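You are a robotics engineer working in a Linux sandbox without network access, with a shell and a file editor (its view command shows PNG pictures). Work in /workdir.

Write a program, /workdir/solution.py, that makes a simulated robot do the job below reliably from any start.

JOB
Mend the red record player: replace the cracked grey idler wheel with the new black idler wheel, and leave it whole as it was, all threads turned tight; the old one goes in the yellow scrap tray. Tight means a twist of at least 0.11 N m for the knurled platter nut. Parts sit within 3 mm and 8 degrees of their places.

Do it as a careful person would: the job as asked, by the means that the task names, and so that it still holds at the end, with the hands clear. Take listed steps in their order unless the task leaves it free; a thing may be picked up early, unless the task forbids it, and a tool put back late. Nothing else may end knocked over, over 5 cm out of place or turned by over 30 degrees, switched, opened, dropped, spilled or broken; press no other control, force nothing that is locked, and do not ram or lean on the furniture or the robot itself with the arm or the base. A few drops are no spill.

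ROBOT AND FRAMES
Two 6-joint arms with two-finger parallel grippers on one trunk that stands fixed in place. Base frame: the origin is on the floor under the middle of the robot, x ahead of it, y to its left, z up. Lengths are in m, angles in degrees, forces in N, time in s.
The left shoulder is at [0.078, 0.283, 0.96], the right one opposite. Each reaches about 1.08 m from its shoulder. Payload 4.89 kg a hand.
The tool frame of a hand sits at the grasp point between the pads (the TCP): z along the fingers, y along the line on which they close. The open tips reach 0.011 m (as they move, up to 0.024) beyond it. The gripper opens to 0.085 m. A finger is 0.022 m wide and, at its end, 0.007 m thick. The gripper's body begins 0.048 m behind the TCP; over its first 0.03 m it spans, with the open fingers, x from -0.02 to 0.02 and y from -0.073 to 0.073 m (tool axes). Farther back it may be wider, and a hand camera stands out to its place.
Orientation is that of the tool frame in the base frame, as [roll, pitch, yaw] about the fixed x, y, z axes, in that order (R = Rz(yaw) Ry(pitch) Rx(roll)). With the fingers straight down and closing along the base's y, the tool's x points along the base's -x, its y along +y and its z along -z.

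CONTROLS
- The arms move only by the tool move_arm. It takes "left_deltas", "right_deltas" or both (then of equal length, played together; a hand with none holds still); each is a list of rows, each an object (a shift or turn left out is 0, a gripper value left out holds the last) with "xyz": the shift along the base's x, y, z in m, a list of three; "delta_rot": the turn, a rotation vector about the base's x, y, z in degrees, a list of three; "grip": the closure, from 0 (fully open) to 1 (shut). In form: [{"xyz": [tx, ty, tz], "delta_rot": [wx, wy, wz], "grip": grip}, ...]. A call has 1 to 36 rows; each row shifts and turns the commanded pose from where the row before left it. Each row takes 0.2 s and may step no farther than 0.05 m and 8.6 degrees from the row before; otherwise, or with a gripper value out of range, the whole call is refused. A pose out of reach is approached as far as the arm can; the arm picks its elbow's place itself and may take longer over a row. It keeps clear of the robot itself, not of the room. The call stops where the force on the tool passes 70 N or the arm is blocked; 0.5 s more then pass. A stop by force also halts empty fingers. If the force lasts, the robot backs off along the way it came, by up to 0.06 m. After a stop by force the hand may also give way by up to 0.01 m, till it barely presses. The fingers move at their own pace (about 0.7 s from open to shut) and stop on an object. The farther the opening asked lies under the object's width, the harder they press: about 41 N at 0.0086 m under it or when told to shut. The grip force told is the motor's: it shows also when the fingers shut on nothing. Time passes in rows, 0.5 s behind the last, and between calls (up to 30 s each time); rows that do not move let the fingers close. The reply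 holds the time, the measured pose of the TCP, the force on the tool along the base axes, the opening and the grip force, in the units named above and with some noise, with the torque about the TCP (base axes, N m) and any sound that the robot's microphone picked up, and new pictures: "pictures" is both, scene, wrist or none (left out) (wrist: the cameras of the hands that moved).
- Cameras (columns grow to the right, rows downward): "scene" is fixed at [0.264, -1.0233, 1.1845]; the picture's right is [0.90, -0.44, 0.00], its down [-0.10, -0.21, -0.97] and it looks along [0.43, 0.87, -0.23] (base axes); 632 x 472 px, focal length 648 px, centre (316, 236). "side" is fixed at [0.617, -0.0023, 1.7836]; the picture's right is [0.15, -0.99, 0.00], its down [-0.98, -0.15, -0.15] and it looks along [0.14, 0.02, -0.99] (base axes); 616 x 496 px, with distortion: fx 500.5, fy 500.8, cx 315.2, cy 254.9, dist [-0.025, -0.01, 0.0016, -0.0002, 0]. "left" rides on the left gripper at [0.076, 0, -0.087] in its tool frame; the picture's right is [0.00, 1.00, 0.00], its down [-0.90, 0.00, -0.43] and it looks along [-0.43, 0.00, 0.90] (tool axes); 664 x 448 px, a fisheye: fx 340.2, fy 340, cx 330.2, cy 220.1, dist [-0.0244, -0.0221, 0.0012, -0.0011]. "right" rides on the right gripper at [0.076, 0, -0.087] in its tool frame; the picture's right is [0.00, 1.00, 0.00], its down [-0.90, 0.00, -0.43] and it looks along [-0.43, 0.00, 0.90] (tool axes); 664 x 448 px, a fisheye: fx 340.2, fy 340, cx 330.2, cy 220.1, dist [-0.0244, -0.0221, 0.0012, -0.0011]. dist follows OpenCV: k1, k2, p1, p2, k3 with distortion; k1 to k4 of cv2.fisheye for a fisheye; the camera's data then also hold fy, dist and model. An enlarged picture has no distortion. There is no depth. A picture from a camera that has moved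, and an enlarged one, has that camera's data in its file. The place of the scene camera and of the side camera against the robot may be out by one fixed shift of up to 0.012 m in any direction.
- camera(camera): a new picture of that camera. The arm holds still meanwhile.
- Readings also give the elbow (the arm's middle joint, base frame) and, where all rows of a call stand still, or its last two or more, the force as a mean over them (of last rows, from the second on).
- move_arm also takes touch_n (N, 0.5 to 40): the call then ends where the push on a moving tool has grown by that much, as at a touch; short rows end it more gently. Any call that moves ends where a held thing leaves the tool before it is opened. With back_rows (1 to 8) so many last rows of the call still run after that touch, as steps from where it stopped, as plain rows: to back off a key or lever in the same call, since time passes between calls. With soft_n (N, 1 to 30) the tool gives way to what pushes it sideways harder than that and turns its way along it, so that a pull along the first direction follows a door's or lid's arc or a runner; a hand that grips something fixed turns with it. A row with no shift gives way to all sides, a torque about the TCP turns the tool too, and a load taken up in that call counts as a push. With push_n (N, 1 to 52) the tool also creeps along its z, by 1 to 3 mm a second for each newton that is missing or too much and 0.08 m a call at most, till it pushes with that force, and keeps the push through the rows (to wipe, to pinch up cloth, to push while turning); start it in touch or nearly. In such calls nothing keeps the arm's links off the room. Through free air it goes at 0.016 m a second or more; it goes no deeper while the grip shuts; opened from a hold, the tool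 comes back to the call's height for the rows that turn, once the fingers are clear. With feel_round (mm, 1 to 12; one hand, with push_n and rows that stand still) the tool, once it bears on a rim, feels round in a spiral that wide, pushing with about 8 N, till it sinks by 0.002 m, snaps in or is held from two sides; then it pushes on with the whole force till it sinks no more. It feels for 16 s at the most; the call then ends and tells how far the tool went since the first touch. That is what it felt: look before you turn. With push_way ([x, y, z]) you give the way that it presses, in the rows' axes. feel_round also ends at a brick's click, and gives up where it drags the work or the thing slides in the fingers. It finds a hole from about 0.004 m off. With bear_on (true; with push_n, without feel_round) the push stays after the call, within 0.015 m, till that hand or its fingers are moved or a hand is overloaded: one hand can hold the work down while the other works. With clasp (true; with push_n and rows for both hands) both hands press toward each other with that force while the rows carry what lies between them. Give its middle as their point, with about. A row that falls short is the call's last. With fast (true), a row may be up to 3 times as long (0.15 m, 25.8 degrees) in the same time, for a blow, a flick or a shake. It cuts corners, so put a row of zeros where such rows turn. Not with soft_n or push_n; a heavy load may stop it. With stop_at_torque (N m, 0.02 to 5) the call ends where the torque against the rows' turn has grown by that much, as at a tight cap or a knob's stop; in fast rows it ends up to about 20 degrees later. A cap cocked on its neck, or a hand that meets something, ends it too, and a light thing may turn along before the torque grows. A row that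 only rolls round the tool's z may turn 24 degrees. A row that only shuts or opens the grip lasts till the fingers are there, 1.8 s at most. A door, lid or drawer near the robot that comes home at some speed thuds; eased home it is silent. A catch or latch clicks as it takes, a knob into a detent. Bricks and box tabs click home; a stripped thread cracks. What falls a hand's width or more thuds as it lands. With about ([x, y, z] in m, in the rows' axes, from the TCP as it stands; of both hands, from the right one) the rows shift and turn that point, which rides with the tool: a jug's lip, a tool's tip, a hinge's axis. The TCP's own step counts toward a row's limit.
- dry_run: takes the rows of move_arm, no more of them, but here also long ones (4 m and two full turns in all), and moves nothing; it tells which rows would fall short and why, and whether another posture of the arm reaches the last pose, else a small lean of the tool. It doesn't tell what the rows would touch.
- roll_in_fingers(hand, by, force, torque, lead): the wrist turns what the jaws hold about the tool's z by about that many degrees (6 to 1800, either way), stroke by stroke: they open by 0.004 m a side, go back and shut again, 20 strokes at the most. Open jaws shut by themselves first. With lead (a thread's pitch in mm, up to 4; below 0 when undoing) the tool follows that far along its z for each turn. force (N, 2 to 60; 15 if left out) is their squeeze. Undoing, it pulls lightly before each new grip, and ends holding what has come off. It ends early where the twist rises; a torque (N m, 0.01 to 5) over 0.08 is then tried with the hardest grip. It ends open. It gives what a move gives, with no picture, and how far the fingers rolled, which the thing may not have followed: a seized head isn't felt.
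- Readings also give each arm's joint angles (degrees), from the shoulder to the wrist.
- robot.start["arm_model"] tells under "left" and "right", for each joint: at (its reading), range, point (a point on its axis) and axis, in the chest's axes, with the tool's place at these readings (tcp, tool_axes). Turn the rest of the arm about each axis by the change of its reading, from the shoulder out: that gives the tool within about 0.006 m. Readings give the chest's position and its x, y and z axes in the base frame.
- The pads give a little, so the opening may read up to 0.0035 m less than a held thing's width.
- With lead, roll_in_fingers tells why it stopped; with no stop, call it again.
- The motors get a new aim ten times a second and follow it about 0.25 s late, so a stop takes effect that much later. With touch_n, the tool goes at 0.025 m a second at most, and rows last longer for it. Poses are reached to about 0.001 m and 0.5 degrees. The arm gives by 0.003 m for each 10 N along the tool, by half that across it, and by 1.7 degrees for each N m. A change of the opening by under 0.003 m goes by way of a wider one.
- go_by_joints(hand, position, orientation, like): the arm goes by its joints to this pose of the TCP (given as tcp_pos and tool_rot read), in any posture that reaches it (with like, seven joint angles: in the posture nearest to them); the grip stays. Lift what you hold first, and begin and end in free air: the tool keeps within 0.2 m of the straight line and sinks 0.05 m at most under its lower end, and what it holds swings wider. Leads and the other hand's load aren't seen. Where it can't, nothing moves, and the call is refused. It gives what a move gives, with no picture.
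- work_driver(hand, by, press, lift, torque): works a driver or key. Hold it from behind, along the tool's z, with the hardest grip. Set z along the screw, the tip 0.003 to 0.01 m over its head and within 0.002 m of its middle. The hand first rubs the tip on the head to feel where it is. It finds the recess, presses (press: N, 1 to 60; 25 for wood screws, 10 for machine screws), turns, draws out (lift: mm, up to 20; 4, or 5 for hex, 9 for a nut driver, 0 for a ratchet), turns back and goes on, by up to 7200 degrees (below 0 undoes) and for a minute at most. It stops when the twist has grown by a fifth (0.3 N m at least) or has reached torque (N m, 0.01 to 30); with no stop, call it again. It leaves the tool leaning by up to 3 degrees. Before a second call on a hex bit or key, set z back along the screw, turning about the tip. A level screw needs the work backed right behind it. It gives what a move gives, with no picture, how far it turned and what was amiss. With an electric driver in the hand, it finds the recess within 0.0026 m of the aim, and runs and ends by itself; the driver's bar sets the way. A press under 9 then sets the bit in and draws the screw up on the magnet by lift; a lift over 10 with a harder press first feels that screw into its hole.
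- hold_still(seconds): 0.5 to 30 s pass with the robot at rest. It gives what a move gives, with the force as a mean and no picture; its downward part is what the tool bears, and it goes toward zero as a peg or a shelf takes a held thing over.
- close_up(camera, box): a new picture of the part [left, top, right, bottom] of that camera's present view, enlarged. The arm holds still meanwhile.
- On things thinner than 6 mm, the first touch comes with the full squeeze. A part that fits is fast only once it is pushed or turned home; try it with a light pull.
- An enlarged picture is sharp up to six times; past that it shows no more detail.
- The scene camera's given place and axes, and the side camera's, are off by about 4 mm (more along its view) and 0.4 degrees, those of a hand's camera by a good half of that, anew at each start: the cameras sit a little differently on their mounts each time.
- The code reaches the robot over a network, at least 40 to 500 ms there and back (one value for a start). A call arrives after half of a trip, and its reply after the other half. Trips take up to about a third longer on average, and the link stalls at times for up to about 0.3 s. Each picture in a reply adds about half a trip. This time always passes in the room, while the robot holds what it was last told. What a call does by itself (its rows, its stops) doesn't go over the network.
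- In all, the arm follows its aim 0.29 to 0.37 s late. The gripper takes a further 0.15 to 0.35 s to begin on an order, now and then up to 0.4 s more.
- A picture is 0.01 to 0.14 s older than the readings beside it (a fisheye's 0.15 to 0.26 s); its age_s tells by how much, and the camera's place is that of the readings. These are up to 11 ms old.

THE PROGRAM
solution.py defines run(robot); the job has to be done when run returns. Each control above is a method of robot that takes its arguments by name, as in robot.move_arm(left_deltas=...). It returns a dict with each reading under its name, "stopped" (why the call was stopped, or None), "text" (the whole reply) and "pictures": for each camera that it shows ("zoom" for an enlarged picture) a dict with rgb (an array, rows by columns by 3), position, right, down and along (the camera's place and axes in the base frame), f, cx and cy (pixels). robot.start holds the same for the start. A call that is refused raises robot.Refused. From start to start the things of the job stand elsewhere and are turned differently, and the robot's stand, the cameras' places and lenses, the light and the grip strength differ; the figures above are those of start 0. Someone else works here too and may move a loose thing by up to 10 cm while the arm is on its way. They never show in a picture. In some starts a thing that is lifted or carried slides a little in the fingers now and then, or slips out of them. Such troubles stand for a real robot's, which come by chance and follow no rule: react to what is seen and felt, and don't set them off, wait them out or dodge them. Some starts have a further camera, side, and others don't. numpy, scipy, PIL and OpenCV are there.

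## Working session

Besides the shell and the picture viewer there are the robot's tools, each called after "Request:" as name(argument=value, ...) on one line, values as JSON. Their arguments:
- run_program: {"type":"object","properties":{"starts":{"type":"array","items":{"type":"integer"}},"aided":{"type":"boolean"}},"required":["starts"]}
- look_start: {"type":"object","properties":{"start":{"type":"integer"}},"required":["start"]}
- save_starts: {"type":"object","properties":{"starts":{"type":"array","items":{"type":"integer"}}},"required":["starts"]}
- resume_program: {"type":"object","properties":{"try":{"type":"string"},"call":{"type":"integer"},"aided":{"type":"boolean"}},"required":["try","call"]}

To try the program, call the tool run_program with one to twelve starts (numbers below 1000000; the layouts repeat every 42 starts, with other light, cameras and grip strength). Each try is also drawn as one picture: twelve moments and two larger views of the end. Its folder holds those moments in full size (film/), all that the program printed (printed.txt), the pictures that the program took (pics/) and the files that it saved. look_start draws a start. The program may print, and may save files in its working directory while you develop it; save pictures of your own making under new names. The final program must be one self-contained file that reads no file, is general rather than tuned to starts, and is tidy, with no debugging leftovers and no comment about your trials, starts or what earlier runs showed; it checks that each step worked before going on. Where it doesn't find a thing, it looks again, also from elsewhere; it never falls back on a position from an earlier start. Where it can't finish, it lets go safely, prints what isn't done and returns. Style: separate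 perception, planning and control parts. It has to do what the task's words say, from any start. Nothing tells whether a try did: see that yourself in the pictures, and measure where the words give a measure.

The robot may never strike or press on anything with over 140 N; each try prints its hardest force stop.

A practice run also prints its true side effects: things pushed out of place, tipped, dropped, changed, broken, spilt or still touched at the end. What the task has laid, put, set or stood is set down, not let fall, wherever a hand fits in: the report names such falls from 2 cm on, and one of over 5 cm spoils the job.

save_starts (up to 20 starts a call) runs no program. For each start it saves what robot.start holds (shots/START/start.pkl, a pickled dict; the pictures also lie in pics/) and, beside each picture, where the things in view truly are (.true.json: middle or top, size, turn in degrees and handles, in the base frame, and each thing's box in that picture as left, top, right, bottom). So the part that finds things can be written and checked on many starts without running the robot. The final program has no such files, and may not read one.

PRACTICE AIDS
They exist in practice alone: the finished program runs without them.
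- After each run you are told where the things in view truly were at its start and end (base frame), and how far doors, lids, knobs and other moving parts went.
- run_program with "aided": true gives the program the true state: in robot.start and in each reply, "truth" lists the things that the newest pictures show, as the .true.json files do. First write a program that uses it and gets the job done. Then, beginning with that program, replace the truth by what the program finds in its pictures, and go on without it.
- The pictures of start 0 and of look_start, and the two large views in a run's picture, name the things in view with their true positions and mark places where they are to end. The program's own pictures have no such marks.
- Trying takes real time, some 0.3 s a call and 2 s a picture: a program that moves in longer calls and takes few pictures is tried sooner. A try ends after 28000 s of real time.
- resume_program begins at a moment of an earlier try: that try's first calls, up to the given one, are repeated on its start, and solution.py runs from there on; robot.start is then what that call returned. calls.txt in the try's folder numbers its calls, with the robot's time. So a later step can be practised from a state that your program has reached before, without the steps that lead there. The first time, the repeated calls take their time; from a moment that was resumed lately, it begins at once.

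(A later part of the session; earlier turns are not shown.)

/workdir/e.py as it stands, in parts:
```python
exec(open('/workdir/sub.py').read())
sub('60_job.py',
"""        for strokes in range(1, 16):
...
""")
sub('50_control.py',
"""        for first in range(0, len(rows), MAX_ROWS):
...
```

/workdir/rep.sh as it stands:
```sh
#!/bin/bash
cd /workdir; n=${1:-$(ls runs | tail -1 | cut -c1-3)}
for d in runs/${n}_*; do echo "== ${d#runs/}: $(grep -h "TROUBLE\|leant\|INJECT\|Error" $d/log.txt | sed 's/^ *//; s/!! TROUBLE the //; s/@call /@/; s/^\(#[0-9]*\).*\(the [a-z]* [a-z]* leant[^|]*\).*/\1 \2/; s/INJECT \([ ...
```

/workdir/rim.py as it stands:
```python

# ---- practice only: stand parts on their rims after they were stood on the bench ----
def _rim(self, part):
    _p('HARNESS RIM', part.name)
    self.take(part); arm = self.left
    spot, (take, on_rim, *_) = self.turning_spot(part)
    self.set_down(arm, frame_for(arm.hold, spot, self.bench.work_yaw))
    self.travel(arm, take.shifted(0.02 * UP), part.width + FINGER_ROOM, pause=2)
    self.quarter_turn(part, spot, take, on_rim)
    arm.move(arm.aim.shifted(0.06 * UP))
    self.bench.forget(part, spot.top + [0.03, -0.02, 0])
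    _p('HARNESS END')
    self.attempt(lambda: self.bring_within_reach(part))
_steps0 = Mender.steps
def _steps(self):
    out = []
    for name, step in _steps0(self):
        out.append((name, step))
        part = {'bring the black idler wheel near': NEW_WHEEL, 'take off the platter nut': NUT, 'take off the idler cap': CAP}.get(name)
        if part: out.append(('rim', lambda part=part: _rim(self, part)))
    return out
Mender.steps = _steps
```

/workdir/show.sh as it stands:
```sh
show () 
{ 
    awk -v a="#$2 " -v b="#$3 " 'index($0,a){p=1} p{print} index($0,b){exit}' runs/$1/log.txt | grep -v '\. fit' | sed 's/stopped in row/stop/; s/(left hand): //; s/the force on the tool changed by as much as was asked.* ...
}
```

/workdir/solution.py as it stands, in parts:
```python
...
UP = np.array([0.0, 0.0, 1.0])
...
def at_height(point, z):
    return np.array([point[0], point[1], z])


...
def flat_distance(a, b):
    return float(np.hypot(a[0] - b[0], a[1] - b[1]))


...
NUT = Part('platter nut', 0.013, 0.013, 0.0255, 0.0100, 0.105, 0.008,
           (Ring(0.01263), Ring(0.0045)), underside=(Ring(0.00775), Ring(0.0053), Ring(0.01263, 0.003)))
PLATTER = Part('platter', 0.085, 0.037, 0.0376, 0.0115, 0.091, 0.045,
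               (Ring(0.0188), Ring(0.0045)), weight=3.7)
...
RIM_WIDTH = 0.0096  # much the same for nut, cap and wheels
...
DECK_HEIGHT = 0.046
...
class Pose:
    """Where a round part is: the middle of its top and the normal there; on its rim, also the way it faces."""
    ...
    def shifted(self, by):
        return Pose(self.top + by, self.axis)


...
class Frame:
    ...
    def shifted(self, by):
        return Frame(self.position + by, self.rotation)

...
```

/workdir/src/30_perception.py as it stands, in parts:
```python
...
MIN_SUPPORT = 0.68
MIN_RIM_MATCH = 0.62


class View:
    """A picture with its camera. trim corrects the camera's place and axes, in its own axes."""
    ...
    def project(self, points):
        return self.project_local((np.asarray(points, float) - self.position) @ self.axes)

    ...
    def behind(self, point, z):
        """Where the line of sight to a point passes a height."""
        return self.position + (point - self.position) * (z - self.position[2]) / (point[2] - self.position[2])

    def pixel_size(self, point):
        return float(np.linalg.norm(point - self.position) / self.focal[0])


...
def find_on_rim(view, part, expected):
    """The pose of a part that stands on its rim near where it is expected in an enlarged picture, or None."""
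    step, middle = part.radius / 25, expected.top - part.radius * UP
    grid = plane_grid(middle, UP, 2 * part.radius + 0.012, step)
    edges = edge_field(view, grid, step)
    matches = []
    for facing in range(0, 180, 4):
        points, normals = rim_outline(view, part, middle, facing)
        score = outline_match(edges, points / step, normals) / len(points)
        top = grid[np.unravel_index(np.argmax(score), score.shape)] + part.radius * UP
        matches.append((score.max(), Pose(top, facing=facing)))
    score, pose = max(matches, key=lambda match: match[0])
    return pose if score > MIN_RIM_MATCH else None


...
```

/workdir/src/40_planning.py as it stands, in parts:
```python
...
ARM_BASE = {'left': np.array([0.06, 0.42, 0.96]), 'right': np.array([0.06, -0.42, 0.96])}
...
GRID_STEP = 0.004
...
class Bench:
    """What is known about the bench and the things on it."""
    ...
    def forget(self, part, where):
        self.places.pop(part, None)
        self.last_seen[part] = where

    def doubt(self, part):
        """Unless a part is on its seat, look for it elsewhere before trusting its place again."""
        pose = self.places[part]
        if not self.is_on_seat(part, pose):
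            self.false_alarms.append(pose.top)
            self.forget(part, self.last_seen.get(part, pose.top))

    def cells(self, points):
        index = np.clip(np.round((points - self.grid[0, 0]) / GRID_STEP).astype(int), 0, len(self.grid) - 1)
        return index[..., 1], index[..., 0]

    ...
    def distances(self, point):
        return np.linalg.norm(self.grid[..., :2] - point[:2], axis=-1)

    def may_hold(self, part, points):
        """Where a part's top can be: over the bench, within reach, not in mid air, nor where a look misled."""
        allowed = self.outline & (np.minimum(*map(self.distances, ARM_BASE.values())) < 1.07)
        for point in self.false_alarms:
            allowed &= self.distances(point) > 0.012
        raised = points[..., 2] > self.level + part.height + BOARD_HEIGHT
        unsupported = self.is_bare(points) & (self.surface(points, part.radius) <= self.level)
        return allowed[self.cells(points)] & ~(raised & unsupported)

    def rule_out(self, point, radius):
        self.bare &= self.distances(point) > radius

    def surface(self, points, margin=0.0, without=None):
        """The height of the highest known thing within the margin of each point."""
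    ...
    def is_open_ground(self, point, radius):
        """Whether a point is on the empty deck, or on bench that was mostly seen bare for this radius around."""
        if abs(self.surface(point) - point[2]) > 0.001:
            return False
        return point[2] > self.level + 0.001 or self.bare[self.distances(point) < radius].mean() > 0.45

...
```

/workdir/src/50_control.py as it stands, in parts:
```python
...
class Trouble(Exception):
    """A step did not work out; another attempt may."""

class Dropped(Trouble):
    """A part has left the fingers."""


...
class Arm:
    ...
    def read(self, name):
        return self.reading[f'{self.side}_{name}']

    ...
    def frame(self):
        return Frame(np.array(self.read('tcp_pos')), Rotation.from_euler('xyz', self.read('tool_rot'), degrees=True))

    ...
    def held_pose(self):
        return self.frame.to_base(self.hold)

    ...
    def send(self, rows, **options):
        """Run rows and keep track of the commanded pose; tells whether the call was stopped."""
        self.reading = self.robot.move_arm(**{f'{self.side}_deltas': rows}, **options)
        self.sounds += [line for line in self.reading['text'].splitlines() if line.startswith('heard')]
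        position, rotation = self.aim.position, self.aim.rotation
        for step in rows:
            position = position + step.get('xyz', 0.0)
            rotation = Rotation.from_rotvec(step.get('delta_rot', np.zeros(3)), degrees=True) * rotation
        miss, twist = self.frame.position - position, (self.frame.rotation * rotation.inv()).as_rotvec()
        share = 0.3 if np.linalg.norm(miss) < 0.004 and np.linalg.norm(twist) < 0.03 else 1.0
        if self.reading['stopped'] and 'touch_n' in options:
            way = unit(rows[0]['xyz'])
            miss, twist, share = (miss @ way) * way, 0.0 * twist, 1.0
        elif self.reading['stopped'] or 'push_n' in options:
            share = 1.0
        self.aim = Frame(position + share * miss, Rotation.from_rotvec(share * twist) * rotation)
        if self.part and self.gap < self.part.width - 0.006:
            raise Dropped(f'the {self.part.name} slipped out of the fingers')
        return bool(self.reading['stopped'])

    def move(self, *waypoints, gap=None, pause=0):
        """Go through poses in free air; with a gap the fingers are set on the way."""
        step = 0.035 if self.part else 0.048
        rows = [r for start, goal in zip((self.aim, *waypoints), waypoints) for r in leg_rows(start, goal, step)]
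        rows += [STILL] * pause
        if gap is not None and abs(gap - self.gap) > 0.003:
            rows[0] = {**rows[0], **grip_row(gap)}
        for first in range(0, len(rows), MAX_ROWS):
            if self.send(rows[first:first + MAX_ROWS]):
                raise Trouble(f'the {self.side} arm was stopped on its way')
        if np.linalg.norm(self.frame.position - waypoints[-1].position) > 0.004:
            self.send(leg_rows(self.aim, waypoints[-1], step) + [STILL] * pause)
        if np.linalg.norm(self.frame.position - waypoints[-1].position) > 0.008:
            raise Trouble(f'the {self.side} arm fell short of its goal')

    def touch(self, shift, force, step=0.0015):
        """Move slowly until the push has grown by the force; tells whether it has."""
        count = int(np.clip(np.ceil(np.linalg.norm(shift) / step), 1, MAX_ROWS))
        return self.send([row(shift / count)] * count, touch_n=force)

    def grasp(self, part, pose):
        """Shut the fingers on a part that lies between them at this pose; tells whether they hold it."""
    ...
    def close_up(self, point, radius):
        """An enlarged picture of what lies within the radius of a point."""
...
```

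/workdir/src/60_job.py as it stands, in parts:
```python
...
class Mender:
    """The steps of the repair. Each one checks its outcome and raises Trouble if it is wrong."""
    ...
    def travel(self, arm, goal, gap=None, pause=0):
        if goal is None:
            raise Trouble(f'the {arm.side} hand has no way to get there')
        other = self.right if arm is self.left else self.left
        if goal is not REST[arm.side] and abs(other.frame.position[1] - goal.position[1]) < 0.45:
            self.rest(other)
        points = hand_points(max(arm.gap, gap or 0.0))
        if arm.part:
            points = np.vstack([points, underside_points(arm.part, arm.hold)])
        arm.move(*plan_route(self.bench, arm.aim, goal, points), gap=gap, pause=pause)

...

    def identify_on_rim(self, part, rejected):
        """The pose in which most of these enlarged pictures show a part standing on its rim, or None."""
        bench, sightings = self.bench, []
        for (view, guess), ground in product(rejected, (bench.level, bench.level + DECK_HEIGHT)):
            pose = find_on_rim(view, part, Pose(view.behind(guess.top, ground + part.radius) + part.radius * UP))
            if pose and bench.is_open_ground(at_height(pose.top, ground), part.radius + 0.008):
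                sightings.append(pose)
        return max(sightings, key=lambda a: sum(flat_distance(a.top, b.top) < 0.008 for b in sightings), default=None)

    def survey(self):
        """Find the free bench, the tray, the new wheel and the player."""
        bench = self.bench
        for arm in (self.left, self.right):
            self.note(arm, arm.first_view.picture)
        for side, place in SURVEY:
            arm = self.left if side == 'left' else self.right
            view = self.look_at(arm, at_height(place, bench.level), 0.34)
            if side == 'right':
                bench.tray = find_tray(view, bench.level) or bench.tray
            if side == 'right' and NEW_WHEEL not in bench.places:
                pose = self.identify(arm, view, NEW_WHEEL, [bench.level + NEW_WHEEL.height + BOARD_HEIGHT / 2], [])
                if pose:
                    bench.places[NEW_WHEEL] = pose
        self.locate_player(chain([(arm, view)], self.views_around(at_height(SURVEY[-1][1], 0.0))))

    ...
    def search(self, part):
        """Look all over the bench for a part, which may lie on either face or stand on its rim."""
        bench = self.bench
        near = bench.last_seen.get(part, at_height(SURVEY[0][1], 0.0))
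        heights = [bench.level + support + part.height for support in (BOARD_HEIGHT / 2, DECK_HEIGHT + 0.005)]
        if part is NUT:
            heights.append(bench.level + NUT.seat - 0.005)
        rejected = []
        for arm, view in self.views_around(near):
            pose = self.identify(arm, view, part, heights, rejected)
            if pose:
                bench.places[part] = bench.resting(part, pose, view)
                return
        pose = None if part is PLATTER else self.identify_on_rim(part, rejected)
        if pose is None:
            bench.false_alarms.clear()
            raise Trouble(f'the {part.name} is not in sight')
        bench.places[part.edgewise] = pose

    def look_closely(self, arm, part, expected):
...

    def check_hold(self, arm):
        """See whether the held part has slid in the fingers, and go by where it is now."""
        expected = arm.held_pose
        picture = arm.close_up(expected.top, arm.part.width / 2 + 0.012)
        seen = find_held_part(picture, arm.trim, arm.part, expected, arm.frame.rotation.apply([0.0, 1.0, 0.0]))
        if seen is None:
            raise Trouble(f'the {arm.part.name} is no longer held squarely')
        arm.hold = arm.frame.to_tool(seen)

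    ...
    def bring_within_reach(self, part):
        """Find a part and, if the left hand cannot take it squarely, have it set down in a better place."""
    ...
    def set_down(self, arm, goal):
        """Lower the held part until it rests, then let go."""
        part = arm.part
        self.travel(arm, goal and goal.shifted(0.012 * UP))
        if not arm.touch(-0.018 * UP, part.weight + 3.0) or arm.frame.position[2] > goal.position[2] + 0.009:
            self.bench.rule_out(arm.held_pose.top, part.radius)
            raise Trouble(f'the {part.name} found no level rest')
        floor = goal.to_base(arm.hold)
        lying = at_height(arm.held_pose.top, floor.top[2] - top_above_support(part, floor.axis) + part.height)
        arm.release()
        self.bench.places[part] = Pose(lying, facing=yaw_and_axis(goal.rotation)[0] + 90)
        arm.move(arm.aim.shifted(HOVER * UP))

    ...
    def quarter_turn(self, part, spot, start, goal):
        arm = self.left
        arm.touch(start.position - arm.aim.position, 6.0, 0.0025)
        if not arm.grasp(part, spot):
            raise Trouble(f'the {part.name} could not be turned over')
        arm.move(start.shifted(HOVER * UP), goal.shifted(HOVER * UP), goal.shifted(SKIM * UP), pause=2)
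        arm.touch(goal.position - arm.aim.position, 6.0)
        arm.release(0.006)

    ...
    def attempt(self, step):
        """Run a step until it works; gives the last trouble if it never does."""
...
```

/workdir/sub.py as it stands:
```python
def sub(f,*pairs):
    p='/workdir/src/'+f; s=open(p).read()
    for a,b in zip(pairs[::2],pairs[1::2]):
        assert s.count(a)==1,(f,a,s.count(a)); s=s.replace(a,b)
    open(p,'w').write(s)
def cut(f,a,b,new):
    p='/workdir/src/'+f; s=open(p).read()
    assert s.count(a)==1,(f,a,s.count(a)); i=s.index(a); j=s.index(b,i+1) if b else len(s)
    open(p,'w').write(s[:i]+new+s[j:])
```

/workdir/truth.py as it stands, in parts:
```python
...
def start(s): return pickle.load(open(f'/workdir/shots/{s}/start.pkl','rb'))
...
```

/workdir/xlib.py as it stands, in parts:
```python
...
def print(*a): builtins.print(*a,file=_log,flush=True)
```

Request:
run_program(starts=[0,5,18,27], aided=true)

```text
start 0: the program ran to its end; ended at 2221 s after 1063 calls; force stops 0; side effects: none; picture: runs/031_start0/film.png
truly, at the start (base frame, m): red record player middle [0.819, 0.198, 0.78], turned -48.0 degrees; black idler wheel middle [0.94, -0.222, 0.734], turned -83.0 degrees; record platter middle [0.798, 0.222, 0.802], turned -48.0 degrees; knurled platter nut middle [0.798, 0.222, 0.828], turned -48.0 degrees; player scrap top [0.696, -0.094, 0.734], turned -92.0 degrees; yellow scrap tray middle [0.696, -0.094, 0.744], turned -92.0 degrees; new spares board middle [0.841, -0.071, 0.734], turned -88.0 degrees
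truly, at the end (base frame, m): red record player middle [0.819, 0.198, 0.78], turned -48.0 degrees; black idler wheel middle [0.769, 0.535, 0.752], turned -139.0 degrees; record platter middle [0.919, 0.409, 0.748], turned -48.0 degrees; knurled platter nut middle [0.823, 0.564, 0.736], turned 82.0 degrees; cracked grey idler wheel middle [0.697, -0.098, 0.738], turned -129.0 degrees; player scrap top [0.696, -0.094, 0.734], turned -92.0 degrees
Stopped: the black idler wheel is not where it was. Not done: put on the black idler wheel; press on the idler cap; put on the platter; start the platter nut on its thread; turn the platter nut tight.

start 5: the program ran to its end; ended at 697 s after 364 calls; force stops 0; side effects: none; picture: runs/031_start5/film.png
truly, at the start (base frame, m): red record player middle [0.818, 0.167, 0.78], turned -80.0 degrees; black idler wheel middle [0.956, -0.163, 0.742], turned -101.0 degrees; record platter middle [0.812, 0.199, 0.802], turned -80.0 degrees; knurled platter nut middle [0.812, 0.199, 0.828], turned -80.0 degrees; player scrap top [0.732, -0.154, 0.734], turned -111.0 degrees; yellow scrap tray middle [0.732, -0.154, 0.744], turned -111.0 degrees
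truly, at the end (base frame, m): red record player middle [0.818, 0.167, 0.78], turned -80.0 degrees; black idler wheel middle [0.671, 0.336, 0.752], turned -8.0 degrees; record platter middle [0.798, 0.408, 0.748], turned -80.0 degrees; white idler cap middle [0.667, 0.444, 0.738], turned 2.0 degrees; knurled platter nut middle [0.663, -0.024, 0.742], turned 0.0 degrees; cracked grey idler wheel middle [0.735, -0.155, 0.738], turned -131.0 degrees; player scrap top [0.732, -0.154, 0.734], turned -111.0 degrees; yellow scrap tray middle [0.732, -0.154, 0.744], turned -111.0 degrees
Stopped: the black idler wheel is not where it was. Not done: put on the black idler wheel; press on the idler cap; put on the platter; start the platter nut on its thread; turn the platter nut tight.

start 18: the program ran to its end; ended at 559 s after 247 calls; force stops 0; side effects: none; picture: runs/031_start18/film.png
truly, at the start (base frame, m): red record player middle [0.869, 0.094, 0.78], turned -96.0 degrees; black idler wheel middle [1.04, -0.162, 0.734], turned 163.0 degrees; record platter middle [0.872, 0.126, 0.802], turned -96.0 degrees; knurled platter nut middle [0.872, 0.126, 0.828], turned -96.0 degrees; player scrap top [0.772, -0.241, 0.734], turned -102.0 degrees; yellow scrap tray middle [0.772, -0.241, 0.744], turned -102.0 degrees
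truly, at the end (base frame, m): red record player middle [0.869, 0.094, 0.78], turned -96.0 degrees; black idler wheel middle [0.732, 0.288, 0.751], turned 169.0 degrees; record platter middle [0.772, 0.432, 0.748], turned -96.0 degrees; white idler cap middle [0.714, 0.155, 0.735], turned -96.0 degrees; knurled platter nut middle [0.725, 0.234, 0.736], turned 49.0 degrees; cracked grey idler wheel middle [0.827, 0.089, 0.787], turned -96.0 degrees; player scrap top [0.772, -0.241, 0.734], turned -102.0 degrees; yellow scrap tray middle [0.772, -0.241, 0.744], turned -102.0 degrees
Stopped: the idler cap could not be turned over. Not done: rim; lay the grey idler wheel in the scrap tray; put on the black idler wheel; press on the idler cap; put on the platter; start the platter nut on its thread; turn the platter nut tight.

start 27: the program ran to its end; ended at 1300 s after 570 calls; force stops 12, the hardest at 97 N; side effects: none; picture: runs/031_start27/film.png
truly, at the start (base frame, m): red record player middle [0.913, 0.291, 0.78], turned -79.0 degrees; black idler wheel middle [1.021, -0.122, 0.743], turned 71.0 degrees; record platter middle [0.906, 0.322, 0.802], turned -79.0 degrees; knurled platter nut middle [0.906, 0.322, 0.828], turned -79.0 degrees; player scrap top [0.79, -0.038, 0.734], turned -98.0 degrees; yellow scrap tray middle [0.79, -0.038, 0.744], turned -98.0 degrees
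truly, at the end (base frame, m): red record player middle [0.913, 0.291, 0.78], turned -79.0 degrees; black idler wheel middle [0.788, 0.648, 0.751], turned 18.0 degrees; record platter middle [0.871, 0.527, 0.748], turned -79.0 degrees; white idler cap middle [0.785, 0.663, 0.735], turned -98.0 degrees; knurled platter nut middle [0.763, 0.193, 0.742], turned 17.0 degrees; cracked grey idler wheel middle [0.874, 0.274, 0.787], turned -79.0 degrees; player scrap top [0.79, -0.038, 0.734], turned -98.0 degrees
Stopped: the left arm fell short of its goal. Not done: rim; lay the grey idler wheel in the scrap tray; put on the black idler wheel; press on the idler cap; put on the platter; start the platter nut on its thread; turn the platter nut tight.
```

```bash
cd /workdir; ./rep.sh 031; grep . runs/031_*/printed.txt; grep -h "identify_on_rim\|HARNESS\|lay_flat" runs/031_*/log.txt | cut -c1-110
```

```text
== 031_start0: black idler wheel is not where it was @110;black idler wheel is not where it was @173;black idler wheel is not where it was @234;black idler wheel is not where it was @296;black idler wheel is not where it was @357;black idler wheel is not where it was @420;black idler wheel is not where it was @757;black idler wheel is not where it was @817;black idler wheel is not in sight @874;black idler wheel is not where it was @937;black idler wheel is not where it was @999;black idler wheel is not where it was @1060;
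== 031_start18: idler cap could not be turned over @175;idler cap could not be turned over @189;idler cap could not be turned over @203;idler cap could not be turned over @217;idler cap could not be turned over @231;idler cap could not be turned over @245;
== 031_start27: fingers did not shut on the black idler wheel @110;fingers did not shut on the black idler wheel @172;fingers did not shut on the black idler wheel @231;fingers did not shut on the black idler wheel @291;fingers did not shut on the black idler wheel @351;fingers did not shut on the black idler wheel @413;left arm fell short of its goal @533;left arm fell short of its goal @536;left arm fell short of its goal @539;left arm fell short of its goal @542;left arm fell short of its goal @545;left arm fell short of its goal @548;left arm fell short of its goal @551;left arm fell short of its goal @554;left arm fell short of its goal @557;left arm fell short of its goal @560;left arm fell short of its goal @563;left arm fell short of its goal @566;
== 031_start5: black idler wheel is not where it was @226;black idler wheel is not where it was @247;black idler wheel is not where it was @268;black idler wheel is not where it was @305;black idler wheel is not where it was @341;black idler wheel is not where it was @362;
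runs/031_start0/printed.txt:Stopped: the black idler wheel is not where it was. Not done: put on the black idler wheel; press on the idler cap; put on the platter; start the platter nut on its thread; turn the platter nut tight.
runs/031_start18/printed.txt:Stopped: the idler cap could not be turned over. Not done: rim; lay the grey idler wheel in the scrap tray; put on the black idler wheel; press on the idler cap; put on the platter; start the platter nut on its thread; turn the platter nut tight.
runs/031_start27/printed.txt:Stopped: the left arm fell short of its goal. Not done: rim; lay the grey idler wheel in the scrap tray; put on the black idler wheel; press on the idler cap; put on the platter; start the platter nut on its thread; turn the platter nut tight.
runs/031_start5/printed.txt:Stopped: the black idler wheel is not where it was. Not done: put on the black idler wheel; press on the idler cap; put on the platter; start the platter nut on its thread; turn the platter nut tight.
HARNESS RIM black idler wheel
HARNESS END
  > identify_on_rim black idler wheel [[., P[812.5 317.6 743.3] t0.0], [., P[825.8 309.6 743.3] t0.0], [., P[1
  = identify_on_rim P[1000.8  216.3  773.8] t0.0 f148
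 > lay_flat black idler wheel
  > identify_on_rim black idler wheel [[., P[811.5 319.2 743.3] t0.0], [., P[1073.5  439.2  743.3] t0.0], [., 
  = identify_on_rim P[999.9 215.4 773.8] t0.0 f148
 > lay_flat black idler wheel
  > identify_on_rim black idler wheel [[., P[811.7 318.2 743.3] t0.0], [., P[826.5 310.2 743.3] t0.0], [., P[1
  = identify_on_rim P[999.3 214.9 773.8] t0.0 f148
 > lay_flat black idler wheel
  > identify_on_rim black idler wheel [[., P[811.8 318.4 743.3] t0.0], [., P[1073.8  439.4  743.3] t0.0], [., 
  = identify_on_rim P[999.  214.6 773.8] t0.0 f148
 > lay_flat black idler wheel
  > identify_on_rim black idler wheel [[., P[811.4 318.8 743.3] t0.0], [., P[1072.4  439.8  743.3] t0.0], [., 
  = identify_on_rim P[1000.   216.3  773.8] t0.0 f148
 > lay_flat black idler wheel
  > identify_on_rim black idler wheel [[., P[811.9 318.9 743.3] t0.0], [., P[1073.9  438.9  743.3] t0.0], [., 
  = identify_on_rim P[999.8 215.2 773.8] t0.0 f148
 > lay_flat black idler wheel
HARNESS RIM platter nut
HARNESS END
  > identify_on_rim platter nut [[., P[809.8 321.  747.3] t0.0], [., P[1067.1  460.8  829.8] t0.0], [., P[992.
  = identify_on_rim P[822.  564.3 755.8] t0.0 f136
 > lay_flat platter nut
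HARNESS RIM idler cap
HARNESS END
  > identify_on_rim idler cap [[., P[736.3 561.3 744.3] t0.0], [., P[900.5 420.3 790.8] t0.0], [., P[1047.5  4
  = identify_on_rim P[736.  561.4 745.8] t0.0 f140
 > lay_flat idler cap
    > identify_on_rim black idler wheel [[., P[811.8 318.7 743.3] t0.0], [., P[1072.8  438.7  743.3] t0.0], [.
    = identify_on_rim P[999.5 214.6 773.8] t0.0 f148
   > lay_flat black idler wheel
    > identify_on_rim black idler wheel [[., P[812.2 318.6 743.3] t0.0], [., P[1074.2  440.6  743.3] t0.0], [.
    = identify_on_rim P[998.4 215.2 773.8] t0.0 f148
   > lay_flat black idler wheel
    > identify_on_rim black idler wheel [[., P[812.2 318.8 743.3] t0.0], [., P[1073.2  439.8  743.3] t0.0], [.
    > identify_on_rim black idler wheel [[., P[812.3 318.4 743.3] t0.0], [., P[1074.3  439.4  743.3] t0.0], [.
    = identify_on_rim P[1000.8  216.2  773.8] t0.0 f148
   > lay_flat black idler wheel
    > identify_on_rim black idler wheel [[., P[811.5 318.6 743.3] t0.0], [., P[1073.5  439.6  743.3] t0.0], [.
    = identify_on_rim P[997.3 213.6 773.8] t0.0 f148
   > lay_flat black idler wheel
    > identify_on_rim black idler wheel [[., P[812.1 318.2 743.3] t0.0], [., P[1035.1  498.7  789.8] t0.0], [.
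    = identify_on_rim P[998.6 214.5 773.8] t0.0 f148
   > lay_flat black idler wheel
HARNESS RIM black idler wheel
HARNESS END
HARNESS RIM platter nut
HARNESS END
HARNESS RIM idler cap
HARNESS RIM idler cap
HARNESS RIM idler cap
HARNESS RIM idler cap
HARNESS RIM idler cap
HARNESS RIM idler cap
HARNESS RIM black idler wheel
HARNESS END
  > identify_on_rim black idler wheel [[., P[1009.   397.1  743.2] t0.0], [., P[798.6 398.  789.7] t0.0], [., 
  = identify_on_rim P[800.7 385.  819.7] t0.0 f16
 > lay_flat black idler wheel
  > identify_on_rim black idler wheel [[., P[1008.7  396.7  743.2] t0.0], [., P[806.7 354.7 743.2] t0.0], [., 
  = identify_on_rim P[801.1 385.2 819.7] t0.0 f16
 > lay_flat black idler wheel
  > identify_on_rim black idler wheel [[., P[1009.   396.9  743.2] t0.0], [., P[806.  353.9 743.2] t0.0], [., 
  = identify_on_rim P[801.  385.5 819.7] t0.0 f16
 > lay_flat black idler wheel
  > identify_on_rim black idler wheel [[., P[1008.9  396.2  743.2] t0.0], [., P[806.9 354.2 743.2] t0.0], [., 
  = identify_on_rim P[801.2 384.8 819.7] t0.0 f16
 > lay_flat black idler wheel
  > identify_on_rim black idler wheel [[., P[1008.2  396.8  743.2] t0.0], [., P[806.2 353.8 743.2] t0.0], [., 
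  = identify_on_rim P[800.8 385.6 819.7] t0.0 f16
 > lay_flat black idler wheel
  > identify_on_rim black idler wheel [[., P[1010.   395.7  743.2] t0.0], [., P[806.  353.7 743.2] t0.0], [., 
  = identify_on_rim P[801.2 384.8 819.7] t0.0 f16
 > lay_flat black idler wheel
HARNESS RIM platter nut
HARNESS END
HARNESS RIM idler cap
HARNESS RIM black idler wheel
HARNESS END
HARNESS RIM platter nut
HARNESS END
HARNESS RIM idler cap
HARNESS END
```

```bash
cd /workdir; . ./show.sh; show 031_start27 516 540 330; echo; show 031_start18 160 176 200
```

```text
   #516 t1189 l 2  F[869.3 525.8 811.8] y12 t0 f [0.3, 0.6, 0.5] tz 0.04 gap 52.4  
> take_off idler cap
 > take idler cap
  > bring_within_reach idler cap
  > pick left idler cap .
   > approach left idler cap .
    #517 t1193 l 15  F[873.1 271.8 852.8] y12 t0 f [-0.2, 0.8, -0.1] tz -0.03 gap 30.3  
    > look_closely left idler cap P[873.9 271.3 801.7] t0.0
     #518 close_up {'camera': 'left', 'box': [284, 192, 379, 288]}
        T white idler cap [0.874, 0.274, 0.797] [0.792, 0.802]
        T cracked grey idler wheel [0.874, 0.274, 0.787] [0.782, 0.791]
     = follow_part P[873.6 271.9 802.3] t0.4
    = look_closely P[873.9 272.  801.7] t0.0
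    #519 t1196 l 4  F[873.5 273.4 829.2] y12 t0 f [0.4, 0.2, -0.9] tz -0.01 gap 30.3  
    #520 t1198 l 5 {'touch_n': 4.0} F[874.5 271.9 818.1] y12 t0 f [-1.1, 0.1, -0.4] tz 0.0 gap 30.3  
   = approach P[873.9 272.  801.7] t0.0
   #521 t1200 l 2  F[874.3 273.6 818.4] y12 t0 f [-3.2, 4.2, -0.1] tz 0.0 gap 16.1  
   > note_post idler cap P[873.9 272.  801.7] t0.0
   #522 t1202 l 4 {'touch_n': 25.0} F[875.2 271.6 834.6] y12 t0 f [-0.2, -0.2, 0.7] tz 0.0 gap 16.1  heard: pop
  = pick P[873.9 272.  801.7] t0.0
 > park left
  > set_down left F[762.7 264.1 756.4] y12 t0
   #523 t1205 l 12  F[762.  263.  770.8] y12 t0 f [-0.6, 0.7, 0.3] tz 0.0 gap 16.1  
   #524 t1208 l 12 {'touch_n': 3.0} F[762.6 263.4 757.2] y12 t0 f [0.0, 1.1, 0.5] tz 0.04 gap 16.1 stop 10 F  
   #525 t1210 l 1  F[762.6 263.3 757.2] y12 t0 f [-0.1, 0.2, 0.0] tz -0.01 gap 30.1  
   #526 t1211 l 2  F[761.8 263.6 791.9] y12 t0 f [-0.6, 1.1, -1.1] tz -0.01 gap 30.1  
HARNESS RIM idler cap
> take idler cap
 > bring_within_reach idler cap
 > pick left idler cap .
  > approach left idler cap .
   #527 t1213 l 4  F[762.1 263.8 791.7] y12 t0 f [-0.4, -0.8, -0.5] tz -0.01 gap 30.1  
   > look_closely left idler cap P[761.9 263.2 739.7] t0.0 f102
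    #528 close_up {'camera': 'left', 'box': [284, 190, 379, 285]}
       T white idler cap [0.762, 0.263, 0.735] [0.73, 0.74]
    = follow_part P[762.1 261.8 740.3] t0.4
   = look_closely P[762.4 261.9 739.7] t0.0
   #529 t1216 l 4  F[762.9 261.6 769. ] y12 t0 f [-0.7, 0.6, -0.3] tz 0.02 gap 30.1  
   #530 t1218 l 5 {'touch_n': 4.0} F[762.5 261.5 757.4] y12 t0 f [-0.2, -0.9, 0.5] tz 0.02 gap 30.1  
  = approach P[762.4 261.9 739.7] t0.0
  #531 t1220 l 2  F[762.5 261.5 757.4] y12 t0 f [-0.9, 0.2, 0.6] tz -0.01 gap 16.1  
 = pick P[762.4 261.9 739.7] t0.0
> turning_spot idler cap
= turning_spot [P[774.  660.  739.7] t0.0 f109, [F[778.1 647.7 756.4] y109 t35, F[767.1 680.6 753.1] y109 t55, F[772.4 664.7 761.3] y109 t10]]
> set_down left F[774.  660.  757.4] y12 t0
 #532 t1226 l 25  F[775.8 660.2 796.6] y12 t2 f [-9.6, -5.8, 53.4] tz -0.04 gap 16.1  
 #533 t1227 l 2  F[778.6 662.2 797.3] y12 t2 f [-1.3, -1.8, 8.6] tz 0.03 gap 16.1 stop 2 the force on the tool passed its limit at 90 N (the readings stops so far: 1, the hardest at 90 N
 !! TROUBLE the left arm fell short of its goal @call 533
> free_hands
 #534 t1230 l 8 {'touch_n': 12.0} F[778.4 661.7 808.8] y12 t2 f [0.4, 0.3, -0.4] tz -0.02 gap 16.1  stops so far: 1, the hardest at 90 N
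 > park left
  > set_down left F[774.  660.  757.4] y12 t0
   #535 t1232 l 4  F[775.6 660.4 795.9] y11 t1 f [-9.6, -1.4, 52.7] tz -0.04 gap 16.1  stops so far: 1, the hardest at 90 N
   #536 t1233 l 2  F[777.3 661.4 796.9] y11 t1 f [-2.5, -1.1, 10.5] tz 0.0 gap 16.1 stop 2 the force on the tool passed its limit at 90 N (the readings stops so far: 2, the hardest at 90 N
   !! TROUBLE the left arm fell short of its goal @call 536
> free_hands
 #537 t1236 l 8 {'touch_n': 12.0} F[778.3 661.2 808.9] y11 t1 f [0.0, 0.4, -0.4] tz -0.02 gap 16.1  stops so far: 2, the hardest at 90 N
 > park left
  > set_down left F[774.  660.  757.4] y12 t0
   #538 t1238 l 4  F[776.3 660.8 796. ] y11 t2 f [-6.4, -4.5, 56.5] tz -0.01 gap 16.1  stops so far: 2, the hardest at 90 N
   #539 t1239 l 2  F[777.6 661.5 796.6] y11 t2 f [-2.5, -0.9, 10.0] tz 0.0 gap 16.1 stop 2 the force on the tool passed its limit at 93 N (the readings stops so far: 3, the hardest at 93 N
   !! TROUBLE the left arm fell short of its goal @call 539
> free_hands
 #540 t1242 l 8 {'touch_n': 12.0} F[778.2 661.8 809.2] y11 t2 f [0.2, -0.5, 0.2] tz 0.02 gap 16.1  stops so far: 3, the hardest at 93 N

   #160 t371 l 12 {'touch_n': 3.0} F[715.1  84.3 757.4] y-5 t0 f [0.2, -0.7, 0.3] tz 0.0 gap 16.0 stop 11 F  
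   #161 t372 l 1  F[715.1  84.3 757.4] y-5 t0 f [-0.2, -0.7, 0.3] tz 0.01 gap 30.0  
   #162 t374 l 2  F[715.1  84.1 791.5] y-5 t0 f [-0.3, -0.4, -0.4] tz -0.03 gap 30.0  
HARNESS RIM idler cap
> take idler cap
 > bring_within_reach idler cap
 > pick left idler cap .
  > approach left idler cap .
   #163 t375 l 4  F[714.6  84.9 792.1] y-5 t0 f [0.4, 0.0, -0.5] tz -0.02 gap 30.0  
   > look_closely left idler cap P[714.5  84.3 739.8] t0.0 f85
    #164 close_up {'camera': 'left', 'box': [283, 188, 378, 283]}
       T white idler cap [0.713, 0.084, 0.735] [0.73, 0.74]
    = follow_part P[714.2  83.3 740.1] t0.5
   = look_closely P[714.3  83.2 739.8] t0.0
   #165 t377 l 4  F[714.   82.5 769.1] y-5 t0 f [0.1, 0.1, 0.6] tz -0.01 gap 30.0  
   #166 t379 l 5 {'touch_n': 4.0} F[713.9  82.9 756.6] y-5 t0 f [-0.4, 1.0, 0.1] tz -0.01 gap 30.0  
  = approach P[714.3  83.2 739.8] t0.0
  #167 t381 l 2  F[713.9  82.8 756.9] y-5 t0 f [0.2, 0.3, 0.8] tz 0.01 gap 16.1  
 = pick P[714.3  83.2 739.8] t0.0
> turning_spot idler cap
= turning_spot [P[714.  156.  739.8] t0.0 f-112, [F[718.8 168.  756.5] y-112 t35, F[705.9 135.8 753.2] y-112 t55, F[712.1 151.4 761.4] y-112 t10]]
> set_down left F[713.6 156.  756.9] y-5 t0
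 #168 t384 l 10  F[714.4 156.7 768.5] y-5 t0 f [-0.7, 0.1, -0.6] tz 0.0 gap 16.1  
 #169 t386 l 12 {'touch_n': 3.0} F[713.8 156.4 756.9] y-5 t0 f [-1.1, -0.7, 1.0] tz 0.0 gap 16.1 stop 11 F  
 #170 t388 l 1  F[713.8 156.4 756.9] y-5 t0 f [0.9, 0.8, 0.0] tz 0.01 gap 29.9  
 #171 t389 l 2  F[712.6 155.8 792.7] y-5 t0 f [-0.9, 1.3, -0.6] tz 0.0 gap 29.9  
#172 t394 l 22  F[718.  169.2 777.4] y-112 t35 f [0.0, 0.6, 0.3] tz -0.02 gap 29.9  
> quarter_turn idler cap P[714.  156.  739.8] t0.0 f-112 F[718.8 168.  756.5] y-112 t35 F[705.9 135.8 753.2] y-112 t55
 #173 t397 l 9 {'touch_n': 6.0} F[718.8 169.4 764.4] y-112 t35 f [0.0, 0.0, -0.1] tz 0.0 gap 29.9 stop 9 F c 
 #174 t399 l 2  F[718.8 169.5 764.4] y-112 t35 f [0.2, 0.2, -1.3] tz 0.01 gap 0.0  
 #175 t400 l 1  F[718.8 169.6 764.8] y-112 t35 f [-0.4, 0.1, 1.4] tz 0.04 gap 30.2  
 !! TROUBLE the idler cap could not be turned over @call 175
> free_hands
 #176 t401 l 2  F[718.1 169.4 785.1] y-112 t35 f [0.9, 0.2, -0.5] tz 0.0 gap 30.2  
```

View /workdir/runs/031_start27/film.png

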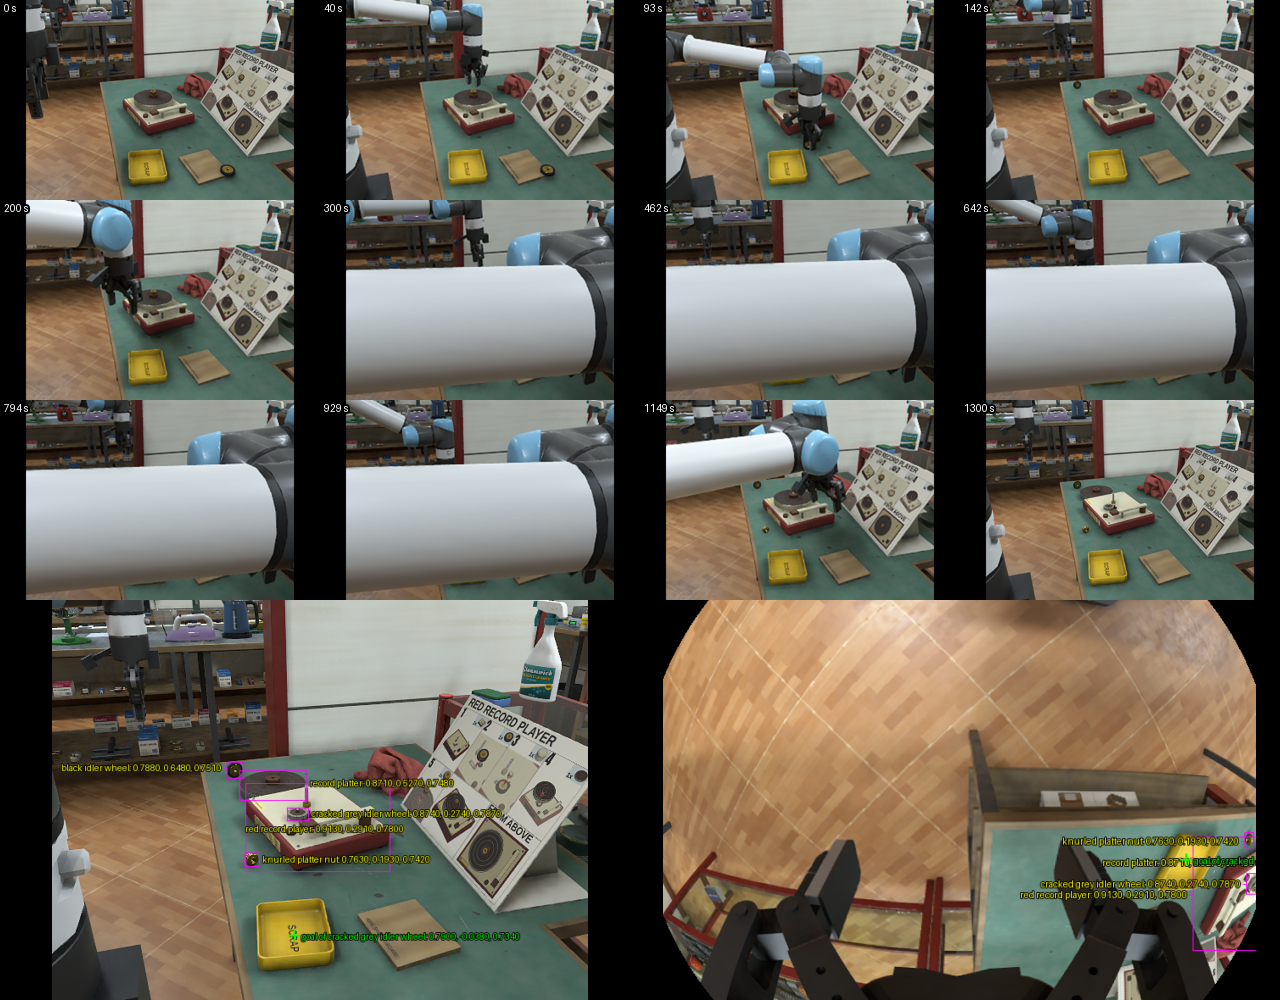

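```bash
cd /workdir; for r in 031_start5 031_start18 031_start27; do echo == $r; awk '/HARNESS END/{p=1} p&&/= recognise_part P|= identify P|T (knurled|black|white)/{print} /^> /{if(p&&!/bring/)p=0}' runs/$r/log.txt | cut -c1-140 | awk '/= recognise_part P/{print prev; print} {prev=$0}' | head -12; done; . ./show.sh; show 031_start5 222 247 150 | grep -v "#" | head -50
```

```text
== 031_start5
      T black idler wheel [0.671, 0.336, 0.752] [0.723, 0.782]
   = recognise_part P[675.6 337.1 749. ] t15.2
      T knurled platter nut [0.663, -0.024, 0.742] [0.726, 0.759]
   = recognise_part P[666.4 -18.4 742.5] t12.5
      T white idler cap [0.667, 0.444, 0.738] [0.728, 0.748]
   = recognise_part P[668.5 449.6 749.2] t23.2
== 031_start18
      T black idler wheel [0.731, 0.288, 0.752] [0.726, 0.779]
   = recognise_part P[734.1 287.8 750. ] t12.6
      T knurled platter nut [0.725, 0.234, 0.736] [0.73, 0.743]
   = recognise_part P[726.6 232.4 743.8] t0.5
== 031_start27
      T knurled platter nut [0.763, 0.193, 0.742] [0.726, 0.759]
   = recognise_part P[762.3 196.7 740.7] t14.0
 = look_at .
 = find_tray L[ 735.6 -156.2  743.8] y69.4
 > look_closely left grey idler wheel P[ 736.  -156.4  742.8] t0.0 f50
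     T cracked grey idler wheel [0.735, -0.155, 0.738] [0.734, 0.743]
  = follow_part P[ 737.  -155.8  743.5] t0.3
 = look_closely P[ 737.2 -155.9  742.8] t0.0
> put_on black idler wheel
 > take black idler wheel
  > bring_within_reach black idler wheel
  > pick left black idler wheel .
   > approach left black idler wheel .
    > look_closely left black idler wheel P[675.1 340.8 753.2] t15.2
        T black idler wheel [0.671, 0.336, 0.752] [0.723, 0.782]
     = follow_part None
    !! TROUBLE the black idler wheel is not where it was @call 226
> free_hands
> put_on black idler wheel
 > take black idler wheel
  > bring_within_reach black idler wheel
   > search black idler wheel
    > look_at left [675.1 340.8 729.8] 0.3
    = look_at .
    > identify left . black idler wheel [0.7433, 0.7898] []
     = spot_candidates [P[783.1 402.3 789.8] t0.0, P[926.5 291.5 743.3] t0.0, P[1038.5  215.5  743.3] t0.0]
        T record platter [0.798, 0.408, 0.748] [0.73, 0.767]
     = recognise_part None
     = recognise_part None
     = recognise_part None
    > look_at left [720.  400.  729.8] 0.3
    = look_at .
    > identify left . black idler wheel [0.7433, 0.7898] [[., P[783.1 402.3 789.8] t0.0], [., P[926.5 291.5 743.3] t0.0], [., P[1038.5  215.5  743.3] 
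     = spot_candidates [P[786.5 406.4 789.8] t0.0, P[920.8 283.6 743.3] t0.0, P[1095.8  449.6  743.3] t0.0]
        T record platter [0.798, 0.408, 0.748] [0.73, 0.767]
     = recognise_part None
     = recognise_part None
     = recognise_part None
    > look_at left [720.  200.  729.8] 0.3
    = look_at .
    > identify left . black idler wheel [0.7433, 0.7898] [[., P[783.1 402.3 789.8] t0.0], [., P[926.5 291.5 743.3] t0.0], [., P[1038.5  215.5  743.3] 
     = spot_candidates [P[785.  390.1 789.8] t0.0, P[747.   44.1 789.8] t0.0, P[987.1  40.1 743.3] t0.0]
        T record platter [0.798, 0.408, 0.748] [0.73, 0.767]
     = recognise_part None
     = recognise_part None
     = recognise_part None
    > look_at left [720.  600.  729.8] 0.3
    = look_at .
    > identify left . black idler wheel [0.7433, 0.7898] [[., P[783.1 402.3 789.8] t0.0], [., P[926.5 291.5 743.3] t0.0], [., P[1038.5  215.5  743.3] 
     = spot_candidates [P[676.7 331.4 743.3] t0.0, P[1024.7  415.4  743.3] t0.0]
        T black idler wheel [0.671, 0.336, 0.752] [0.723, 0.782]
     = recognise_part P[675.6 336.8 748.8] t15.8
```

```bash
cd /workdir; python3 - <<'E'
exec(open('/workdir/sub.py').read())
sub('30_perception.py', 'MIN_RIM_MATCH = 0.62\n', '',
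'''    return pose if score > MIN_RIM_MATCH else None
''','''    two_sides = part.radius / (part.radius + RIM_WIDTH / 2)  # the most that a mere stripe could score
    return pose if score > 0.95 * two_sides else None
''')
sub('40_planning.py',
'''        if abs(self.surface(point) - point[2]) > 0.001:
            return False
''','''        if abs(self.surface(point) - point[2]) > 0.001 or self.has_misled(point):
            return False
''',
'''        allowed = self.outline & (np.minimum(*map(self.distances, ARM_BASE.values())) < 1.07)
        for point in self.false_alarms:
            allowed &= self.distances(point) > 0.012
''','''        allowed = self.outline & (np.minimum(*map(self.distances, ARM_BASE.values())) < 1.07)
''',
'''        return allowed[self.cells(points)] & ~(raised & unsupported)
''','''        return allowed[self.cells(points)] & ~(raised & unsupported) & ~self.has_misled(points)
''',
'''    def may_hold(self, part, points):''',
'''    def has_misled(self, points):
        return np.any([np.linalg.norm(points[..., :2] - alarm[:2], axis=-1) < 0.012 for alarm in self.false_alarms], 0)

    def may_hold(self, part, points):''')
sub('50_control.py',
'''class Dropped(Trouble):
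    """A part has left the fingers."""
''','''class Blocked(Trouble):
    """The hand or its load has met something where there should be nothing."""
''',
'raise Dropped(', 'raise Trouble(',
'''                raise Trouble(f'the {self.side} arm was stopped on its way')
        if np.linalg.norm(self.frame.position - waypoints[-1].position) > 0.004:
''','''                raise Blocked(f'the {self.side} arm was stopped on its way')
        if np.linalg.norm(self.frame.position - waypoints[-1].position) > 0.004:
            if np.linalg.norm(self.read('contact_force')) > 10.0:
                raise Blocked(f'the {self.side} hand met something on its way')
''')
cut('60_job.py', '    def identify_on_rim(', '    def survey(',
'''    def note_if_on_rim(self, part, looks):
        """Note where most of these enlarged pictures show a part standing on its rim; tells whether any does."""
        bench, sightings = self.bench, []
        for (view, guess), ground in product(looks, (bench.level, bench.level + DECK_HEIGHT)):
            pose = find_on_rim(view, part, Pose(view.behind(guess.top, ground + part.radius) + part.radius * UP))
            if pose and bench.is_open_ground(at_height(pose.top, ground), part.radius + 0.008):
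                sightings.append(pose)
        if sightings:
            votes = [sum(flat_distance(a.top, b.top) < 0.008 for b in sightings) for a in sightings]
            bench.places[part.edgewise] = sightings[int(np.argmax(votes))]
        return bool(sightings)

''')
sub('60_job.py',
'''        pose = None if part is PLATTER else self.identify_on_rim(part, rejected)
        if pose is None:
            bench.false_alarms.clear()
            raise Trouble(f'the {part.name} is not in sight')
        bench.places[part.edgewise] = pose
''','''        if part is PLATTER or not self.note_if_on_rim(part, rejected):
            bench.false_alarms.clear()
            raise Trouble(f'the {part.name} is not in sight')
''',
'''            if pose is None:
                bench.forget(part, expected.top)
                raise Trouble(f'the {part.name} is not where it was')
''','''            if pose is None:
                self.lose(arm, part, expected)
                raise Trouble(f'the {part.name} is not where it was')
''',
'''    def check_hold(self, arm):''',
'''    def lose(self, arm, part, expected):
        """Give up the place of a part that is not seen there, and see whether it stands there on its rim."""
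        if part.on_rim:
            return self.bench.doubt(part)
        self.bench.forget(part, expected.top)
        if part is not PLATTER:
            self.note_if_on_rim(part, [(View(arm.close_up(expected.top, part.radius + 0.02), arm.trim), expected)])

    def check_hold(self, arm):''',
'''        self.travel(arm, goal and goal.shifted(0.012 * UP))
        if not arm.touch(-0.018 * UP, part.weight + 3.0) or arm.frame.position[2] > goal.position[2] + 0.009:
            self.bench.rule_out(arm.held_pose.top, part.radius)
            raise Trouble(f'the {part.name} found no level rest')
''','''        try:
            self.travel(arm, goal and goal.shifted(0.012 * UP))
            if not arm.touch(-0.018 * UP, part.weight + 3.0) or arm.frame.position[2] > goal.position[2] + 0.009:
                raise Blocked(f'the {part.name} found no level rest')
        except Blocked:
            self.bench.rule_out(arm.held_pose.top, part.radius)
            raise
''',
'''        if not arm.grasp(part, spot):
            raise Trouble(f'the {part.name} could''','''        if not arm.grasp(part, spot):
            self.bench.rule_out(spot.top, GRID_STEP)
            raise Trouble(f'the {part.name} could''')
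E
grep -n "Dropped" src/* hook.py inject.py; python3 - <<'E'
s=open('/workdir/rim.py').read()
s=s.replace("    self.attempt(lambda: self.bring_within_reach(part))\n","")
s=s.replace("if part: out.append(('rim', lambda part=part: _rim(self, part)))","if part: out += [('rim', lambda part=part: _rim(self, part)), ('find it', lambda part=part: self.bring_within_reach(part))]")
s+='''
_qt = Mender.quarter_turn
def _qt2(self, part, spot, start, goal):
    try: return _qt(self, part, spot, start, goal)
    except Trouble:
        for cam in ('scene', 'side'):
            if cam in self.left.robot.start['pictures']:
                v = View(self.left.robot.start['pictures'][cam]); c = v.project(start.position + 0.03 * UP); h = 0.13 / v.pixel_size(start.position)
                self.left.robot.close_up(camera=cam, box=[int(max(x, 0)) for x in (*(c - h), *(c + h))])
        raise
Mender.quarter_turn = _qt2
'''
open('/workdir/rim.py','w').write(s)
E
./build.sh; cat rim.py >> solution.py; python3 -m py_compile solution.py; python3 - <<'E'
exec(open('/workdir/t_looks.py').read().split("if __name__")[0])
b=Bench(); p=np.array([0.8,0.1,0.73]); print(b.has_misled(p), b.may_hold(NUT,b.grid[:2,:2]), b.is_open_ground(p,0.02)); b.false_alarms.append(p); print(b.has_misled(p), b.has_misled(b.grid).sum(), b.may_hold(NUT,b.grid[:2,:2]))
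E
```

```text
unused: [] long lines: [] lines 1594
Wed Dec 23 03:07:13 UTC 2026
False [[False False]
 [False False]] False
True 26 [[False False]
 [False False]]
```

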